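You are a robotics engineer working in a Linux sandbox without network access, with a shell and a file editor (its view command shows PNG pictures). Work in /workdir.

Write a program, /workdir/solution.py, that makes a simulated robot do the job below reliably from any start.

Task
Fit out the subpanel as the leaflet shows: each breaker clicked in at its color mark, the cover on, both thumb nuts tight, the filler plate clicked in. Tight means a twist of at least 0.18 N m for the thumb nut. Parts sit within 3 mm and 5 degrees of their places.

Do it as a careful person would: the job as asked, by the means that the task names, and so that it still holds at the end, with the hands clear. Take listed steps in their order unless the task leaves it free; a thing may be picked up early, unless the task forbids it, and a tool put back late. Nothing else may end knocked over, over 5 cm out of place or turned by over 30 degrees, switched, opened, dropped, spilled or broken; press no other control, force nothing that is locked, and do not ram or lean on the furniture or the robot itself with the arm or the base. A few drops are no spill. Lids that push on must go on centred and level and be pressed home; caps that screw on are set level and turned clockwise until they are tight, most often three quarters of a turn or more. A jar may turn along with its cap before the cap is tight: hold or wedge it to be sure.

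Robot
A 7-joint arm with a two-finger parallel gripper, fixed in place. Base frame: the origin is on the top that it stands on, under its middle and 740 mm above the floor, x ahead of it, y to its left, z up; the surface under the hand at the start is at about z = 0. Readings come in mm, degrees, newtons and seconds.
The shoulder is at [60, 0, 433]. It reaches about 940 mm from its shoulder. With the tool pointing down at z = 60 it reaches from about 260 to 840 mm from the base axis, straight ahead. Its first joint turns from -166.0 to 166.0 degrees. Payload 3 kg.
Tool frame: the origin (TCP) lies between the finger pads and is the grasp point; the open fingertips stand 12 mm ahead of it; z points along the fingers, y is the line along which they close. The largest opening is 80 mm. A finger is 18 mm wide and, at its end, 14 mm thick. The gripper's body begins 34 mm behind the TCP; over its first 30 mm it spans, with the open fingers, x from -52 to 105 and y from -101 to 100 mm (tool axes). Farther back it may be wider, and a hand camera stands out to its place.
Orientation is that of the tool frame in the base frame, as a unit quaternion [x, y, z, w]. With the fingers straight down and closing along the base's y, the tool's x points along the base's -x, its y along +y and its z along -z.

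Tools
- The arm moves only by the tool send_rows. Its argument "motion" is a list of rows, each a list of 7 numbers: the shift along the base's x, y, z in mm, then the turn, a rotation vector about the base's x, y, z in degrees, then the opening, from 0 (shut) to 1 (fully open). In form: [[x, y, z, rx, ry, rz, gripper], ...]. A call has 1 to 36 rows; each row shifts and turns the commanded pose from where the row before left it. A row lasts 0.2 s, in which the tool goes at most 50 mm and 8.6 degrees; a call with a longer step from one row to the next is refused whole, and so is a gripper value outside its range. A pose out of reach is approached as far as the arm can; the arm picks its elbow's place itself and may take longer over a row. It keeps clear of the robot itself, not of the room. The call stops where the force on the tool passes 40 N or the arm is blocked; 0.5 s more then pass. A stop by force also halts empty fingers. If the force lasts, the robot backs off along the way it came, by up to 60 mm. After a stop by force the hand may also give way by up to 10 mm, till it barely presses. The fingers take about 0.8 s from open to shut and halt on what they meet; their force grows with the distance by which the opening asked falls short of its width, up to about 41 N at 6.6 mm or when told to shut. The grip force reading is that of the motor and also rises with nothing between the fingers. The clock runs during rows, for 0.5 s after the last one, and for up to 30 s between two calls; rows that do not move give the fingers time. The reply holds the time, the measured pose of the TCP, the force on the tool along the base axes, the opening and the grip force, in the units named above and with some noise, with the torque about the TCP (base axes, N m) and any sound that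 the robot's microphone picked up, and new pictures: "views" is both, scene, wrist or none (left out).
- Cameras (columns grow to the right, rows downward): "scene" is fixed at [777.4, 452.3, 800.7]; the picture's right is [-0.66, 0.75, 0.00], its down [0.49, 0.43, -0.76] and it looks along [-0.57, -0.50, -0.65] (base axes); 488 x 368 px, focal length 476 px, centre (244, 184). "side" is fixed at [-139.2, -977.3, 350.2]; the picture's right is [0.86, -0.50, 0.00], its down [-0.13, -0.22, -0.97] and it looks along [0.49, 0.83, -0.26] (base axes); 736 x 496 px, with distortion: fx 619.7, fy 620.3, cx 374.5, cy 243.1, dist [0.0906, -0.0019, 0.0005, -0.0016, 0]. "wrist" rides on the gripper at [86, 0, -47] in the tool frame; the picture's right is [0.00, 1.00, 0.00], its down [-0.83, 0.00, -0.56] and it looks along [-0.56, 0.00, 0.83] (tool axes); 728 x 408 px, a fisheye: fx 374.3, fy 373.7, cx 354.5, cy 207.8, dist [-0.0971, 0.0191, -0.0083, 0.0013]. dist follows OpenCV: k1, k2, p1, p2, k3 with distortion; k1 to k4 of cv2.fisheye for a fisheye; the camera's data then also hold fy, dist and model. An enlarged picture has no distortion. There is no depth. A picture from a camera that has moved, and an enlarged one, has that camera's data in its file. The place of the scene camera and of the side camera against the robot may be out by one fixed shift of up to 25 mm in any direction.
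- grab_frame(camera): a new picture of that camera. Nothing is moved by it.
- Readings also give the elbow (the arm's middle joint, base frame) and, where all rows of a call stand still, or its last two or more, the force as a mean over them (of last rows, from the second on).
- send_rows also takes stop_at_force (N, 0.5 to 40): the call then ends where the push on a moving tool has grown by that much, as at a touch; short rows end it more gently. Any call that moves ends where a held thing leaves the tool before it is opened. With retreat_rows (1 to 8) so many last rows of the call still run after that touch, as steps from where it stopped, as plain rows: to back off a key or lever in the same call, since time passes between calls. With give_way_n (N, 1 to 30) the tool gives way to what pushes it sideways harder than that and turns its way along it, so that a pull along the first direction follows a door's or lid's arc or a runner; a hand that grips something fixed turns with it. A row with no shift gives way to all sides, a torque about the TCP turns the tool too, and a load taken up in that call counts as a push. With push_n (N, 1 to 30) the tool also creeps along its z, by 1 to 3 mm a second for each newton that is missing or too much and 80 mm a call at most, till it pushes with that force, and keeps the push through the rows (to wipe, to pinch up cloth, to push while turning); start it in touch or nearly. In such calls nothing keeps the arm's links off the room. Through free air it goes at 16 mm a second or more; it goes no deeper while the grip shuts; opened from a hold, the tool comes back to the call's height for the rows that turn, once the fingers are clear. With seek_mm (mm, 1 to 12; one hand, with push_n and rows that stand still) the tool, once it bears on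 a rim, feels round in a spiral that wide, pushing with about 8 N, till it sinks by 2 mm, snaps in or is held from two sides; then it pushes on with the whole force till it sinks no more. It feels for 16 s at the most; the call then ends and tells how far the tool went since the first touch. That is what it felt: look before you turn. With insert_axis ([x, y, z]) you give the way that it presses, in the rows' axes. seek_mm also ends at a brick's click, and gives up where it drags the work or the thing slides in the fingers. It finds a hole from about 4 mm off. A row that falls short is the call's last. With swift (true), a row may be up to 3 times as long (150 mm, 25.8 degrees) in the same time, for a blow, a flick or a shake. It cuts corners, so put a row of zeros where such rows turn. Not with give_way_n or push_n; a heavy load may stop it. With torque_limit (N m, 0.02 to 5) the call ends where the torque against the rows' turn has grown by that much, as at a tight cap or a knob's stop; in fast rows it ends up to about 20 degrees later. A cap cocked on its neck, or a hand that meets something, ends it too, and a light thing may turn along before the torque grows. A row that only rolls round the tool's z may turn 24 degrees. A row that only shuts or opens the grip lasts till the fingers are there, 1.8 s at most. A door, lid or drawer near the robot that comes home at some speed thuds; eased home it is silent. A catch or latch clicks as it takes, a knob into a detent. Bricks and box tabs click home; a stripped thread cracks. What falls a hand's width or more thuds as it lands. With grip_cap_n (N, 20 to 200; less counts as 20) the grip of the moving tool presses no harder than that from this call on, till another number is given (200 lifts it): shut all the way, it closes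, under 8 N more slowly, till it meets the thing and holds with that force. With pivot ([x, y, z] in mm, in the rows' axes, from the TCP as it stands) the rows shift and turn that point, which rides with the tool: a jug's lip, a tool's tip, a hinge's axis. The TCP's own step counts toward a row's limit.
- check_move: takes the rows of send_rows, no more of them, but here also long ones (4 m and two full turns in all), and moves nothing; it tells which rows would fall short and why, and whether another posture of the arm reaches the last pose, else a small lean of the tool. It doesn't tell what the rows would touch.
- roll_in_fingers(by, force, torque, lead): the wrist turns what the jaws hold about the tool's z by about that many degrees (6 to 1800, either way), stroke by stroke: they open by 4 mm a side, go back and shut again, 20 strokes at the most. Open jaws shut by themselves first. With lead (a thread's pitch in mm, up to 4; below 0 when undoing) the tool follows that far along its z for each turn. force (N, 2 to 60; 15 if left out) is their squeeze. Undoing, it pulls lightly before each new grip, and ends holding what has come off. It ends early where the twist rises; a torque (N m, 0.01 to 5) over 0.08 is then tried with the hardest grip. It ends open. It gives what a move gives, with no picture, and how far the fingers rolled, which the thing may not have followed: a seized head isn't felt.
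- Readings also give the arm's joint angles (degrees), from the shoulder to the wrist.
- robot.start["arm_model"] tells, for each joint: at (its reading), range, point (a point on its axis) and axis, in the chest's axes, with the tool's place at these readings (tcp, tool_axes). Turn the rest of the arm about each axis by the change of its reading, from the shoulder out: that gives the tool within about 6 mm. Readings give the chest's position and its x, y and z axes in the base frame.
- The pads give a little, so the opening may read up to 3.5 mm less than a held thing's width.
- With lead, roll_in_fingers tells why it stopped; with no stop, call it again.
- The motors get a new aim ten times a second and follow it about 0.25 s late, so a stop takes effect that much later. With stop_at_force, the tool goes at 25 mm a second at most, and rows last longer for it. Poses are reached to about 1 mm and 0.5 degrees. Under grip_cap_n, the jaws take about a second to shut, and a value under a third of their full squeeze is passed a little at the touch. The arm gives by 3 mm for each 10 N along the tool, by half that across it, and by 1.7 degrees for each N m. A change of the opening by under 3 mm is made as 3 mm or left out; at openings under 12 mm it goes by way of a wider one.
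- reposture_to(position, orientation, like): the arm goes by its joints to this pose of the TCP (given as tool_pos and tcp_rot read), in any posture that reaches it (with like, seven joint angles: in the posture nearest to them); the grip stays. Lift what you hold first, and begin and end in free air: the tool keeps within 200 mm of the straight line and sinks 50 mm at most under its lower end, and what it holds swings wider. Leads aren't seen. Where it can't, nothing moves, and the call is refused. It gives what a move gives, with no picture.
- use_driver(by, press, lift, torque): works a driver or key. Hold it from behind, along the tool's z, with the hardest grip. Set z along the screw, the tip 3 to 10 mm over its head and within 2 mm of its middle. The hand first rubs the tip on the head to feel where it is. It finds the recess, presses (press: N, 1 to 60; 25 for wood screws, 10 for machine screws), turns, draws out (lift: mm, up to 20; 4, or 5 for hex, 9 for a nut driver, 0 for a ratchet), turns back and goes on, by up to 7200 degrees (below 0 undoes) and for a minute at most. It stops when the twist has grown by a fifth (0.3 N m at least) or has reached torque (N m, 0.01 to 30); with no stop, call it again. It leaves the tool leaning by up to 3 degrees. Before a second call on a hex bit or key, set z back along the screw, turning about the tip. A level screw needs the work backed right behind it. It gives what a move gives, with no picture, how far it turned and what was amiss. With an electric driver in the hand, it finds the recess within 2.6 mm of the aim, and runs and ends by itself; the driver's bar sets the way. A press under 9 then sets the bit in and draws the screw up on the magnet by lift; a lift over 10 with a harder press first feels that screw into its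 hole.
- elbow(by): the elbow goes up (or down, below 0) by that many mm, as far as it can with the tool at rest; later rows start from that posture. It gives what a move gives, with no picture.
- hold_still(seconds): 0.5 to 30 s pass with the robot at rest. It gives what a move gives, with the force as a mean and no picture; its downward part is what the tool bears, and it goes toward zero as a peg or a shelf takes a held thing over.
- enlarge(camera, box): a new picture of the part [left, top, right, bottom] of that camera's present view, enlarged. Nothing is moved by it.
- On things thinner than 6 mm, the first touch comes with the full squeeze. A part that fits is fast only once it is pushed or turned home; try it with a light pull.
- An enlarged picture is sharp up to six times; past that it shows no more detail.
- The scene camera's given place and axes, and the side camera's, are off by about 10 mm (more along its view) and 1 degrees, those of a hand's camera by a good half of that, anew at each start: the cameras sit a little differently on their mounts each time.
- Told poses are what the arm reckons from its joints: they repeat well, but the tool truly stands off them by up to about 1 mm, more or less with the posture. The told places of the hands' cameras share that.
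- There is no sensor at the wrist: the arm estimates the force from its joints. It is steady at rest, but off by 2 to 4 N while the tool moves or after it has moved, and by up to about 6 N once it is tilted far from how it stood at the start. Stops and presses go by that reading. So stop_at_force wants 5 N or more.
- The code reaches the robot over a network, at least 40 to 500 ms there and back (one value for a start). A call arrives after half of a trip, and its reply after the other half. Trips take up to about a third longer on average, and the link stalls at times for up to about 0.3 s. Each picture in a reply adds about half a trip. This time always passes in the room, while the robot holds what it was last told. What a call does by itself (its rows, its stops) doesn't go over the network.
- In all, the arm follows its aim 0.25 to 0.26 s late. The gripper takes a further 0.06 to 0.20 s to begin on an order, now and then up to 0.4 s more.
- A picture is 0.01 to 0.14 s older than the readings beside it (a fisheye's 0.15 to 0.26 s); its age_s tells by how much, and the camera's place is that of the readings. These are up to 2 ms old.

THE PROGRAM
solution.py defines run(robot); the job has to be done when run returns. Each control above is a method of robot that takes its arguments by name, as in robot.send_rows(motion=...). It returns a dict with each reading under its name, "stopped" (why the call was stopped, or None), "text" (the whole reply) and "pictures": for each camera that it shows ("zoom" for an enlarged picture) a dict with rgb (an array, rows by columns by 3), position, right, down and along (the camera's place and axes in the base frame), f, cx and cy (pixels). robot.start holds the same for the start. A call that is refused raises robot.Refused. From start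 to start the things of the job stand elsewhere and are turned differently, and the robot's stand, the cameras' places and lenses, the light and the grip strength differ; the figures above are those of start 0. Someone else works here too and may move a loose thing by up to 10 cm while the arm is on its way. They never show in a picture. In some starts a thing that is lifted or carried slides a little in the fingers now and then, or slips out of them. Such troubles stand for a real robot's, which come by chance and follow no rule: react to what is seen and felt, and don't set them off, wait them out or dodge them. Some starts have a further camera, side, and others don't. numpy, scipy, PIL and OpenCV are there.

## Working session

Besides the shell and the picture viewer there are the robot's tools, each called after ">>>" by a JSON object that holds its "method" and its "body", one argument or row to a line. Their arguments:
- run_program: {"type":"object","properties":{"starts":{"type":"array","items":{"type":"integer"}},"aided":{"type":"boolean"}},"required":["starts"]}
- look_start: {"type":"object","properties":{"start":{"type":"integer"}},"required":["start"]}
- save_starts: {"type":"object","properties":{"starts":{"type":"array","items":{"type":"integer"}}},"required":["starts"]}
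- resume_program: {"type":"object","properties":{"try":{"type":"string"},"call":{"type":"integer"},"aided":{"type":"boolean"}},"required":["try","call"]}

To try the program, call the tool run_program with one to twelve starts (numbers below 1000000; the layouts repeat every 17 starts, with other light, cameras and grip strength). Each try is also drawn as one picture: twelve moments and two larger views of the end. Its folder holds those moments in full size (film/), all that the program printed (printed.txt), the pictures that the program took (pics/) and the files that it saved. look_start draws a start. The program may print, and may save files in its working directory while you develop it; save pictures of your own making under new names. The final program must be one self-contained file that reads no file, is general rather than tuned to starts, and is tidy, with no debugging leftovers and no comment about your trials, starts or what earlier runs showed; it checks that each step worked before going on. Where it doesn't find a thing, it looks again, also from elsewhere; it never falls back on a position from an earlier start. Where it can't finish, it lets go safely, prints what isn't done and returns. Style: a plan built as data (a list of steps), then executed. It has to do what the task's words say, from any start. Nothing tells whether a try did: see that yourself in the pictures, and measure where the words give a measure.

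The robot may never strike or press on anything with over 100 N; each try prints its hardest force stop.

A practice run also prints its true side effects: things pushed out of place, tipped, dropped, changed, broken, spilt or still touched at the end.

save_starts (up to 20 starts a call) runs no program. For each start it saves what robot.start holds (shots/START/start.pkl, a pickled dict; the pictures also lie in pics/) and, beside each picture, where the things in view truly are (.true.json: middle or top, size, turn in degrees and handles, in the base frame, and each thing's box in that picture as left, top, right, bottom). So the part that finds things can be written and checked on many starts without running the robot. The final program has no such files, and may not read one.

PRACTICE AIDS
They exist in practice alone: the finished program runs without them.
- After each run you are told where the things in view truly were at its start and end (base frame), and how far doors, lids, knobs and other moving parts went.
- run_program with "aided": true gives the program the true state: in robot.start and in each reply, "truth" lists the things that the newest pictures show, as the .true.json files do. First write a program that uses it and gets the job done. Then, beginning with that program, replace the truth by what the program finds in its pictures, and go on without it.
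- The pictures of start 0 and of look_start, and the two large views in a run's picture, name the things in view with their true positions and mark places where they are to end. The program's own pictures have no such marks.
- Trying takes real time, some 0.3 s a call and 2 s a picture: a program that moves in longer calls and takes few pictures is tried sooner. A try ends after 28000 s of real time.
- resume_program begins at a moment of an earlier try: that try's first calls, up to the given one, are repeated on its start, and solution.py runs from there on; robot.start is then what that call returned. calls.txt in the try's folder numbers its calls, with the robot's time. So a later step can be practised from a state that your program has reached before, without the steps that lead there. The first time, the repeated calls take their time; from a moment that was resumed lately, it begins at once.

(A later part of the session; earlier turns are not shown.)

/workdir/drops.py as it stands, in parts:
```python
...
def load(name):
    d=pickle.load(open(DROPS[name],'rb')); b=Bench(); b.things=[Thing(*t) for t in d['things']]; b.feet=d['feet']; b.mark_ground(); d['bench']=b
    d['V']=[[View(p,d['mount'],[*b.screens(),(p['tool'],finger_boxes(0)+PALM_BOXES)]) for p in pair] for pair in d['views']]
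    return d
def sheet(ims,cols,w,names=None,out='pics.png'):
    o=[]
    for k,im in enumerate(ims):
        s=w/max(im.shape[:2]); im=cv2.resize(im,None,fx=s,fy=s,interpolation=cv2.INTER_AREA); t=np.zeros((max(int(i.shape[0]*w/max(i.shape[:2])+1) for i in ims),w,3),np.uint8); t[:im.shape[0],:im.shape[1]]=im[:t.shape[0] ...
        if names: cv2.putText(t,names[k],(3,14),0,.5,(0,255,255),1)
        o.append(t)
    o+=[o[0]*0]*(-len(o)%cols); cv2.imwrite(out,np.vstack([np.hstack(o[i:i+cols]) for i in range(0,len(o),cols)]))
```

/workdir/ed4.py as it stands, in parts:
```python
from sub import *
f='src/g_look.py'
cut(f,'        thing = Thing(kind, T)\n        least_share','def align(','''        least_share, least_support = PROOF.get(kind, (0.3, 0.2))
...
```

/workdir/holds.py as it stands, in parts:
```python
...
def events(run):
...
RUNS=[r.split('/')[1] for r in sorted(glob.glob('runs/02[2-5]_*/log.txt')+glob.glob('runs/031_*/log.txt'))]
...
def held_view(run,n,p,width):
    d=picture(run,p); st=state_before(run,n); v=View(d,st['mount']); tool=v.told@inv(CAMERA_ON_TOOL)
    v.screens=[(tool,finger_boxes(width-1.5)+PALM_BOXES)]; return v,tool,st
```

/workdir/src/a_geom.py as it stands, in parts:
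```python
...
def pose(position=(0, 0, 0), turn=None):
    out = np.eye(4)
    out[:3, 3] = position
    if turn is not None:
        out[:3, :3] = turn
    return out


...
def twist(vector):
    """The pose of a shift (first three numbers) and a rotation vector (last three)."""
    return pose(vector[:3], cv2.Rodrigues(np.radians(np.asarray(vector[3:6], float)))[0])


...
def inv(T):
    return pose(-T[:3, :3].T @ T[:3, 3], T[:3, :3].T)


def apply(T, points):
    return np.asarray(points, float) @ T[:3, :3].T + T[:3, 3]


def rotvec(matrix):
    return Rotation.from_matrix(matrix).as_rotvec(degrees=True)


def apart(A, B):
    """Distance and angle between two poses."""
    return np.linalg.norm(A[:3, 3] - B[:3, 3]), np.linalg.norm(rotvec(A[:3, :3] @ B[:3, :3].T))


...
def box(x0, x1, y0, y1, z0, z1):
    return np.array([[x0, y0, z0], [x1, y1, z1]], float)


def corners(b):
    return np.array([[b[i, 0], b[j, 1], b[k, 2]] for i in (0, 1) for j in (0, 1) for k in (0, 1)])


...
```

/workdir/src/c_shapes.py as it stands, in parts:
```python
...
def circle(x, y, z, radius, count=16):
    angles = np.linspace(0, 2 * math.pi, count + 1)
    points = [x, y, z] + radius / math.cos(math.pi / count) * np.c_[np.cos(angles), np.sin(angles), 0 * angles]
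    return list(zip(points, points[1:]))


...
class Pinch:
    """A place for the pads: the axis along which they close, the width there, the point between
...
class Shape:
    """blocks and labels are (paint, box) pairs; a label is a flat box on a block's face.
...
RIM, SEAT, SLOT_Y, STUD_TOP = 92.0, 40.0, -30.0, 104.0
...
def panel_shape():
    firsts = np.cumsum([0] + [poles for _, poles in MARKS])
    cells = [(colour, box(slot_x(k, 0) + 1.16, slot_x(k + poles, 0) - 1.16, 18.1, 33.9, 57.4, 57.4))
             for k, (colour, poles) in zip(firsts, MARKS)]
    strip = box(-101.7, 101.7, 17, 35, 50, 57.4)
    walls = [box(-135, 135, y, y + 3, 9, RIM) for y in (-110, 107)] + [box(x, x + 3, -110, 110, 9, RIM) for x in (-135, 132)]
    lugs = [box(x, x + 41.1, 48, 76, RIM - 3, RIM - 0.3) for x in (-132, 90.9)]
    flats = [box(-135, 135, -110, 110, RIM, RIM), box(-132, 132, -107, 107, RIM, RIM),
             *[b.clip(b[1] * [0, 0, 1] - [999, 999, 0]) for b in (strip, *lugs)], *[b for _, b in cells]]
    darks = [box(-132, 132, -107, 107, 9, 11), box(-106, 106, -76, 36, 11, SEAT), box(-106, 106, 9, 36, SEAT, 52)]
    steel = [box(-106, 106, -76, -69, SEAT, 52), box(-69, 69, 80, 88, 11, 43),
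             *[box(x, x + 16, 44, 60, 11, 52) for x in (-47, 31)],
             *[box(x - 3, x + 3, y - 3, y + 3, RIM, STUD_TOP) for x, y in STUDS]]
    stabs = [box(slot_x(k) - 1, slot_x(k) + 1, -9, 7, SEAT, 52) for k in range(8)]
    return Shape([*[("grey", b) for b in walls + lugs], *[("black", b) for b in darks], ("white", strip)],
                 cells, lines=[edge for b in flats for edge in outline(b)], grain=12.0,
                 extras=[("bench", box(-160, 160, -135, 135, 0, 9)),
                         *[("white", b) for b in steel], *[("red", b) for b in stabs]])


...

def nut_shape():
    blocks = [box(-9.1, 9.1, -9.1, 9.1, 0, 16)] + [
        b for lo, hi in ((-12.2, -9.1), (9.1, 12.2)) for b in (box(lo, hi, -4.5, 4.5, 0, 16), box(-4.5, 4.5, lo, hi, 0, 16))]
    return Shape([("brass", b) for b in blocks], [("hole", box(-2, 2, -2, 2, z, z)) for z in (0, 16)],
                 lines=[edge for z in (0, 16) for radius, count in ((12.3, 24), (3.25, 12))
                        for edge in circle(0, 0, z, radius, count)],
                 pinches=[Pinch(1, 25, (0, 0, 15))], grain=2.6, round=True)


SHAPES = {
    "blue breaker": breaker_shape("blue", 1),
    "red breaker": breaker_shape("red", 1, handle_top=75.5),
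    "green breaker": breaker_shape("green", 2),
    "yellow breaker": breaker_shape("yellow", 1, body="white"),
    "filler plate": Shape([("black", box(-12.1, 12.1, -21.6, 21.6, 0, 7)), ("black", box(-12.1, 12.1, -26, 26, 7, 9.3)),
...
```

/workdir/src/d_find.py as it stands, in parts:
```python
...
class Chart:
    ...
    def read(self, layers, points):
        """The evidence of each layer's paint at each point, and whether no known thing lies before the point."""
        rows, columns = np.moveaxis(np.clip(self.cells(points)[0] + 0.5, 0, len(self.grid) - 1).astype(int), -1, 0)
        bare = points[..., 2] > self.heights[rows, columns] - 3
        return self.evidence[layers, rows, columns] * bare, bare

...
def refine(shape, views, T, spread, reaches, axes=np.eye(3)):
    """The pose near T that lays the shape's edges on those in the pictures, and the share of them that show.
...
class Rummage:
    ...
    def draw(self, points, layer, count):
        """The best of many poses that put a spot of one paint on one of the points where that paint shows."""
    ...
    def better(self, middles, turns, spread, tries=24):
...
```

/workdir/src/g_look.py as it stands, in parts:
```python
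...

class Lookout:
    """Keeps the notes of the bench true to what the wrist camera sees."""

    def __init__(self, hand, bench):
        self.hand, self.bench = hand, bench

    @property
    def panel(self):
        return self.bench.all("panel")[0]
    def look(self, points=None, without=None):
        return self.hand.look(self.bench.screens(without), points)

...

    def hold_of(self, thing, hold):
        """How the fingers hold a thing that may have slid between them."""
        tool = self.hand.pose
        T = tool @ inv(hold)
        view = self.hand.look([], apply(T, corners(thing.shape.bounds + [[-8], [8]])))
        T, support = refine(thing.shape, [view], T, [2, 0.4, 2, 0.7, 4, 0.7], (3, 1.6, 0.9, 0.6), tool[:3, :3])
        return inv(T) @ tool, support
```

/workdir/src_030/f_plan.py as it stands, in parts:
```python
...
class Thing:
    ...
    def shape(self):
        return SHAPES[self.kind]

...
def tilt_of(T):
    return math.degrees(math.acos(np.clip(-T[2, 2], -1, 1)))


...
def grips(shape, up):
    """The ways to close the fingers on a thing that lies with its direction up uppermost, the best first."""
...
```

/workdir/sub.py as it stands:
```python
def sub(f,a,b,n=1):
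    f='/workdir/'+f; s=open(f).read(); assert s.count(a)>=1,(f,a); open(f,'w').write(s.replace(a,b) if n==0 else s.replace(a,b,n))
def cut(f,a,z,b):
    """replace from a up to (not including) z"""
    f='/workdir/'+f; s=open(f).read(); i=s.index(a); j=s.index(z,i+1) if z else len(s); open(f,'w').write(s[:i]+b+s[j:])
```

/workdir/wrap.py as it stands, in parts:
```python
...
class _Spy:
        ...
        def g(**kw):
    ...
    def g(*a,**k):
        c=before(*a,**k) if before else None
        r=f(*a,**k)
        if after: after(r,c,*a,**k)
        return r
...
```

View /workdir/pics.png

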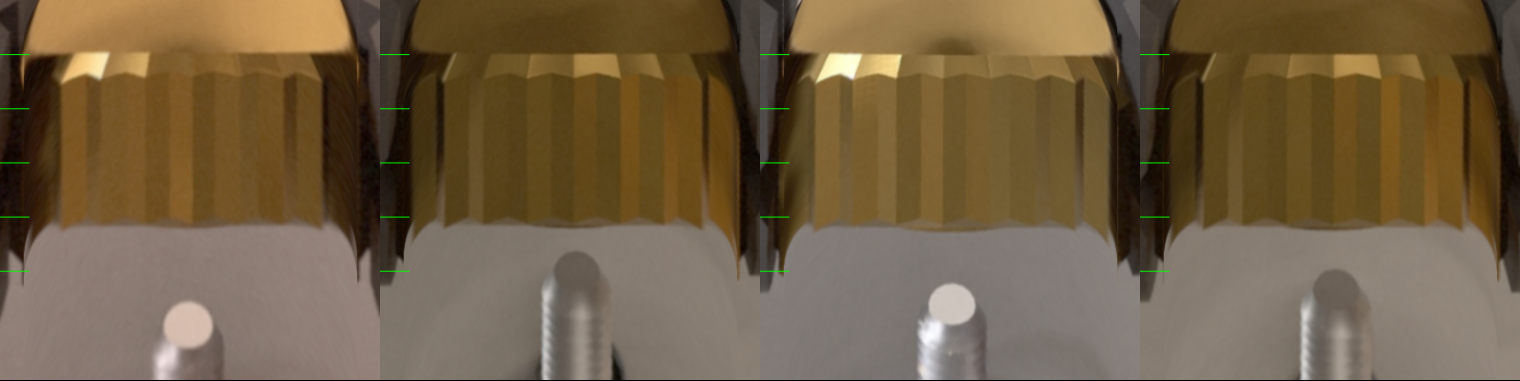

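```bash
cd /workdir; cp -r src src_031; cat > /tmp/e.py <<'E'
from sub import *
cut('src/c_shapes.py','def nut_shape():','SHAPES = {','''def nut_shape():
    blocks = [box(-6.2, 6.2, -6.2, 6.2, 0, 3.5), box(-9.1, 9.1, -9.1, 9.1, 3.5, 16)] + [
        b for lo, hi in ((-12.2, -9.1), (9.1, 12.2)) for b in (box(lo, hi, -4.5, 4.5, 3.5, 16), box(-4.5, 4.5, lo, hi, 3.5, 16))]
    rims = ((3.5, 12.3, 24), (14.4, 12.3, 24), (16, 12.2, 24), (16, 3.4, 12))
    return Shape([("brass", b) for b in blocks], [("hole", box(-2, 2, -2, 2, 16, 16))],
                 lines=[edge for rim in rims for edge in circle(0, 0, *rim)],
                 pinches=[Pinch(1, 25, (0, 0, 15))], grain=2.6, round=True)


''')
sub('src/c_shapes.py','box(-135, 135, y, y + 3, 9, RIM) for y in (-110, 107)] + [box(x, x + 3, -110, 110, 9, RIM)','box(-135, 135, y, y + 3, 12, RIM) for y in (-110, 107)] + [box(x, x + 3, -110, 110, 12, RIM)')
sub('src/c_shapes.py','box(-132, 132, -107, 107, 9, 11), box(-106, 106, -76, 36, 11, SEAT)','box(-132, 132, -107, 107, 12, 14), box(-106, 106, -76, 36, 14, SEAT)')
sub('src/c_shapes.py','box(-69, 69, 80, 88, 11, 43)','box(-69, 69, 80, 88, 14, 43)')
sub('src/c_shapes.py','44, 60, 11, 52)','44, 60, 14, 52)')
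sub('src/c_shapes.py','-135, 135, 0, 9))','-135, 135, 0, 12))')
E
PYTHONPATH=. python3 /tmp/e.py; cat > /tmp/l.py <<'E'
__name__='x'; exec(open('holds.py').read()); from drops import sheet
sh=SHAPES['thumb nut']; hold=grips(sh,(0,0,1))[0].hold; print(hold[:3,3]); out=[]
for r in RUNS:
    for what,n,p,kind,leg,rest in events(r):
        if what=='hold' and kind=='thumb nut' and leg[1]==0:
            v,tool,st=held_view(r,n,p,25); T=tool@inv(hold)
            T2,s=refine(sh,[v],T,[2,.4,2,.7,4,.7],(3,1.6,.9,.6),tool[:3,:3]); D=inv(tool)@T2@hold
            out.append([s,*D[:3,3],*rotvec(D[:3,:3])])
out=np.array(out); print(out.mean(0),out.std(0),out.min(0),out.max(0),sep='\n')
E
python3 /tmp/l.py
```

```text
[ 0.  0. 15.]
[0.58 0.14 0.2  0.26 0.06 0.14 0.  ]
[0.04 0.5  0.35 0.52 0.16 1.08 0.01]
[ 0.46 -1.2  -0.49 -0.69 -0.27 -6.87 -0.01]
[0.64 1.21 1.26 1.81 0.4  1.72 0.01]
```

```bash
cd /workdir; cat > holdt.py <<'E'
import sys; A=sys.argv[1:]
__name__='x'; exec(open('holds.py').read())
rng=np.random.default_rng(int(A[0])); data=[]
def central(sh,v,tool,hold): return refine(sh,[v],tool@inv(hold),[2,.4,2,.7,4,.7],(3,1.6,.9,.6),tool[:3,:3])
if not os.path.exists('holdset.pkl'):
    cnt=Counter()
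    for r in RUNS[::-1]:
        for what,n,p,kind,leg,rest in events(r):
            key=(kind,leg[2],leg[1]>0,r[-2])
            if what!='hold' or cnt[key]>=2: continue
            cnt[key]+=1; sh=SHAPES[kind]; v,tool,st=held_view(r,n,p,leg[2])
            G=[g for up in {tuple(np.sign(R[2,:3].round())) for R in sh.rests} for g in grips(sh,up) if round(g.width)==leg[2] and abs(tilt_of(pose(turn=[R for R in sh.rests if tuple(np.sign(R[2,:3].round()))==up][0][:3,:3])@g.hold)-leg[1])<2]
            if not G: continue
            res=[(central(sh,v,tool,g.hold),g) for g in G[:1 if sh.round else 99]]; (T,s),g=max(res,key=lambda x:x[0][1])
            if abs(s-float(rest.split()[0]))<.08 or sh.round: data.append((r,n,p,kind,leg,g.hold,inv(T)@tool,s))
    pickle.dump(data,open('holdset.pkl','wb')); print(len(data))
else: data=pickle.load(open('holdset.pkl','rb'))
E
time python3 holdt.py 0
```

```text
106
real	0m30.687s
user	0m29.926s
sys	0m0.246s
```

```bash
cd /workdir; cat > /tmp/e.py <<'E'
from sub import *
cut('src/g_look.py','    def hold_of(self, thing, hold):',None,'''    def hold_of(self, thing, hold):
        """How the fingers hold a thing that may have slid between them, and the share of its edges that show so."""
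        tool = self.hand.pose
        view = self.hand.look([], apply(tool @ inv(hold), corners(thing.shape.bounds + [[-12], [12]])))
        return measure_hold(thing.shape, view, tool, hold)
''')
sub('src/g_look.py','class Lookout:','''def measure_hold(shape, view, tool, hold):
    """The hold that the picture bears out best, and its edge support; a large slide has to be clearly the better."""
    def tried(x, z, angle):
        start = tool @ twist([x, 0, z, 0, angle, 0]) @ inv(hold)
        T, support = refine(shape, [view], start, [2.5, 0.4, 2.5, 0.7, 5, 0.7], (4, 2.5, 1.5, 0.9, 0.6), tool[:3, :3])
        return inv(T) @ tool, support

    near = tried(0, 0, 0)
    far = max((tried(*slide) for slide in product((-12, -6, 0, 6, 12), (0, 6, 12), (-13, 0, 13))), key=lambda found: found[1])
    return far if far[1] > near[1] + 0.04 else near


class Lookout:''')
E
PYTHONPATH=. python3 /tmp/e.py; cat >> holdt.py <<'E'
for r,n,p,kind,leg,plan,true,s in data[int(A[0])::2]:
    sh=SHAPES[kind]; v,tool,st=held_view(r,n,p,leg[2]); t0=time.process_time()
    h0,s0=measure_hold(sh,v,tool,plan); dt=time.process_time()-t0
    d=[rng.uniform(-14,14),0,rng.uniform(-2,13),0,rng.uniform(-16,16),0]
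    belief=true@twist(d)   # tool@twist(d)@inv(belief)=tool@inv(true)
    hn,sn=inv(central(sh,v,tool,belief)[0])@tool,central(sh,v,tool,belief)[1]
    h1,s1=measure_hold(sh,v,tool,belief)
    e0,e1=np.array(apart(h0,true)),np.array(apart(h1,true))
    print('BAD0' if (e0>(1.5,2)).any() else 'BAD1' if (e1>(1.5,2)).any() else 'ok',r,p,kind,leg,f's {s:.2f} {s0:.2f} {s1:.2f} wrong {sn:.2f}',e0.round(1),e1.round(1),np.round(d)[::2],f'{dt:.1f}s',flush=True)
E
export OMP_NUM_THREADS=1 OPENBLAS_NUM_THREADS=1; (python3 holdt.py 0 > /tmp/a.txt & python3 holdt.py 1 > /tmp/b.txt; wait); cat /tmp/a.txt /tmp/b.txt | grep -c ^ok; cat /tmp/a.txt /tmp/b.txt | grep -v ^ok;  cat /tmp/a.txt /tmp/b.txt | grep ^ok | shuf -n 12
```

```text
78
BAD0 031_start5011 25 red breaker ('stage', 13, 42) s 0.38 0.49 0.46 wrong 0.29 [ 1.1 13.9] [9.3 8.5] [-14.  10.  13.] 2.0s
BAD0 031_start5011 40 red breaker ('stage', 22, 42) s 0.36 0.56 0.56 wrong 0.13 [5.  4.2] [2.6 4.2] [10. -1.  7.] 1.8s
BAD0 031_start5011 51 blue breaker ('stage', 13, 42) s 0.36 0.53 0.50 wrong 0.28 [ 5.9 13.9] [10.   8.6] [-9. 11.  1.] 1.9s
BAD0 031_start5008 28 red breaker ('stage', 0, 42) s 0.42 0.55 0.54 wrong 0.27 [16.5 23.8] [12.9 23.8] [13.  8.  5.] 1.6s
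BAD0 031_start5007 24 blue breaker ('stage', 13, 42) s 0.42 0.55 0.56 wrong 0.32 [3.7 9.3] [3.2 9.3] [  5.   4. -12.] 1.7s
BAD1 031_start5007 28 cover ('final', 0, 10) s 0.48 0.48 0.22 wrong 0.16 [0. 0.] [13.5 18.7] [ 6.  6. -6.] 2.2s
BAD1 031_start5004 27 cover ('final', 0, 10) s 0.49 0.48 0.37 wrong 0.15 [0. 0.] [24.7  0.2] [11.  1.  4.] 2.5s
BAD0 025_start3025 29 blue breaker ('stage', 22, 42) s 0.51 0.63 0.55 wrong 0.50 [1.  4.4] [0.2 0.3] [ -3.   1. -13.] 1.7s
BAD1 025_start3025 37 green breaker ('stage', 13, 42) s 0.45 0.45 0.47 wrong 0.45 [0.1 0.5] [5.  0.7] [-8. 12. -4.] 1.6s
BAD0 025_start3024 40 yellow breaker ('stage', 22, 42) s 0.52 0.59 0.60 wrong 0.22 [1.  2.6] [1.1 2.6] [13.  5.  8.] 1.4s
BAD1 025_start3015 51 thumb nut ('final', 0, 25) s 0.60 0.60 0.61 wrong 0.41 [0.  0.1] [10.3  1.8] [ 7.  6. 14.] 0.7s
BAD1 025_start3013 46 yellow breaker ('stage', 13, 42) s 0.41 0.40 0.43 wrong 0.34 [0.1 0.3] [0.8 4.8] [-4.  4. 15.] 1.5s
BAD0 025_start2011 39 blue breaker ('stage', 0, 50) s 0.57 0.69 0.69 wrong 0.09 [13.2 22.8] [13.  22.8] [ 9.  6. -7.] 1.4s
BAD0 025_start2011 59 filler plate ('stage', 13, 24) s 0.57 0.54 0.57 wrong 0.43 [0.4 2.5] [0.1 0.4] [-2. 10.  4.] 1.2s
BAD0 025_start2007 46 yellow breaker ('stage', 13, 42) s 0.46 0.49 0.49 wrong 0.30 [ 6.4 13. ] [ 6.2 13. ] [13.  4.  2.] 1.7s
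BAD0 024_start2009 31 green breaker ('stage', 13, 50) s 0.57 0.61 0.58 wrong 0.15 [3.5 0.1] [0.1 0.1] [-14.   3. -13.] 1.6s
BAD0 031_start5011 60 yellow breaker ('stage', 13, 42) s 0.41 0.42 0.43 wrong 0.31 [ 7.3 16.2] [ 8.2 16.6] [-1.  0. -3.] 1.6s
BAD1 031_start5010 25 cover ('final', 0, 10) s 0.47 0.47 0.16 wrong 0.15 [0.1 0. ] [5.5 7.7] [-8.  2.  8.] 2.3s
BAD0 031_start5008 30 red breaker ('stage', 13, 42) s 0.42 0.46 0.45 wrong 0.37 [ 4.1 16.6] [ 4.1 16.6] [-6.  0. 15.] 1.6s
BAD1 031_start5004 36 thumb nut ('stage', 27, 25) s 0.38 0.38 0.42 wrong 0.18 [0.  0.1] [ 9.5 23.9] [0. 6. 8.] 0.7s
BAD0 031_start5003 25 blue breaker ('stage', 13, 64) s 0.47 0.58 0.47 wrong 0.24 [16.1 17.3] [0.  0.1] [-10.  10.   6.] 2.2s
BAD1 025_start3025 27 blue breaker ('stage', 0, 42) s 0.46 0.46 0.48 wrong 0.23 [0. 0.] [19.2 16.4] [10. 11. -1.] 1.9s
BAD1 025_start3025 35 green breaker ('stage', 0, 64) s 0.41 0.41 0.40 wrong 0.19 [0. 0.] [13.6  0.5] [ 6. 11. -7.] 2.5s
BAD1 025_start3024 46 cover ('final', 0, 10) s 0.48 0.48 0.18 wrong 0.18 [0. 0.] [13.9  9.1] [-7. 10. -9.] 2.2s
BAD0 025_start3023 45 yellow breaker ('stage', 22, 42) s 0.51 0.55 0.55 wrong 0.29 [1.8 0.4] [2.4 0.4] [-14.   2.  -3.] 1.6s
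BAD1 025_start3015 49 cover ('final', 0, 10) s 0.48 0.49 0.21 wrong 0.13 [0. 0.] [2.9 4.7] [-12.   2.   8.] 2.3s
BAD1 025_start3015 53 thumb nut ('final', 0, 25) s 0.53 0.53 0.49 wrong 0.45 [0. 0.] [1.8 1.1] [ 6. -0. -4.] 0.7s
BAD0 025_start3015 57 filler plate ('final', 0, 4) s 0.45 0.50 0.47 wrong 0.29 [16.8 46.4] [0.5 2. ] [-2.  8. -1.] 1.3s
ok 025_start3011 34 red breaker ('stage', 0, 50) s 0.45 0.45 0.46 wrong 0.16 [0. 0.] [0. 0.] [-4.  5. -4.] 2.2s
ok 025_start3024 42 yellow breaker ('final', 0, 42) s 0.50 0.49 0.50 wrong 0.23 [0. 0.] [0.1 0.1] [ 9. 11.  5.] 2.2s
ok 025_start3024 32 green breaker ('final', 0, 42) s 0.41 0.41 0.41 wrong 0.24 [0. 0.] [0. 0.] [-13.   8.  13.] 3.1s
ok 025_start2011 51 thumb nut ('stage', 13, 25) s 0.50 0.49 0.49 wrong 0.12 [0. 0.] [0.1 0.2] [13. 10.  9.] 0.8s
ok 031_start5004 21 blue breaker ('stage', 13, 50) s 0.45 0.44 0.45 wrong 0.45 [0. 0.] [0.  0.2] [ 3.  2. 11.] 2.3s
ok 025_start3013 56 filler plate ('stage', 0, 4) s 0.48 0.47 0.46 wrong 0.44 [0.1 0.1] [0.1 0.5] [ 2.  2. -8.] 1.3s
ok 031_start5009 24 blue breaker ('stage', 0, 64) s 0.49 0.48 0.50 wrong 0.27 [0.1 0.2] [0.  0.1] [-11.   8.   5.] 2.3s
ok 025_start3022 56 blue breaker ('stage', 0, 64) s 0.47 0.47 0.48 wrong 0.17 [0. 0.] [0. 0.] [10.  7. 10.] 2.2s
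ok 025_start3015 33 green breaker ('stage', 0, 50) s 0.71 0.71 0.72 wrong 0.45 [0. 0.] [0.4 1.1] [-13.   9.   4.] 1.0s
ok 031_start5011 32 green breaker ('stage', 0, 42) s 0.44 0.44 0.44 wrong 0.22 [0. 0.] [0.  0.1] [3. 9. 1.] 2.3s
ok 025_start3015 31 red breaker ('final', 0, 42) s 0.41 0.41 0.43 wrong 0.24 [0. 0.] [0.2 0.2] [ -4.   6. -10.] 2.6s
ok 025_start3024 48 thumb nut ('final', 0, 25) s 0.63 0.63 0.64 wrong 0.41 [0. 0.] [0.4 0.1] [-2.  9.  7.] 0.6s
```

```bash
cd /workdir; cat > /tmp/l.py <<'E'
src=open('holdt.py').read().split('for r,n,p,kind,leg,plan,true,s in data')[0]; import sys; sys.argv=['',0]; exec(src); from drops import sheet
want=[('031_start5011',25),('031_start5011',51),('031_start5008',28),('031_start5007',24),('025_start2011',39),('025_start2007',46),('031_start5011',60),('031_start5008',30),('031_start5003',25),('025_start3015',57)]
ims=[];names=[]
for r,n,p,kind,leg,plan,true,s in data:
    if (r,p) in want:
        sh=SHAPES[kind]; v,tool,st=held_view(r,n,p,leg[2]); h,s0=measure_hold(sh,v,tool,plan)
        ims+=[draw(v,[(sh,tool@inv(true))]),draw(v,[(sh,tool@inv(h))])]; names+=[f'{r[-4:]} {p} {s:.2f}',f'{s0:.2f}']
sheet(ims,4,400,names)
E
python3 /tmp/l.py
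```

```text
(no output)
```

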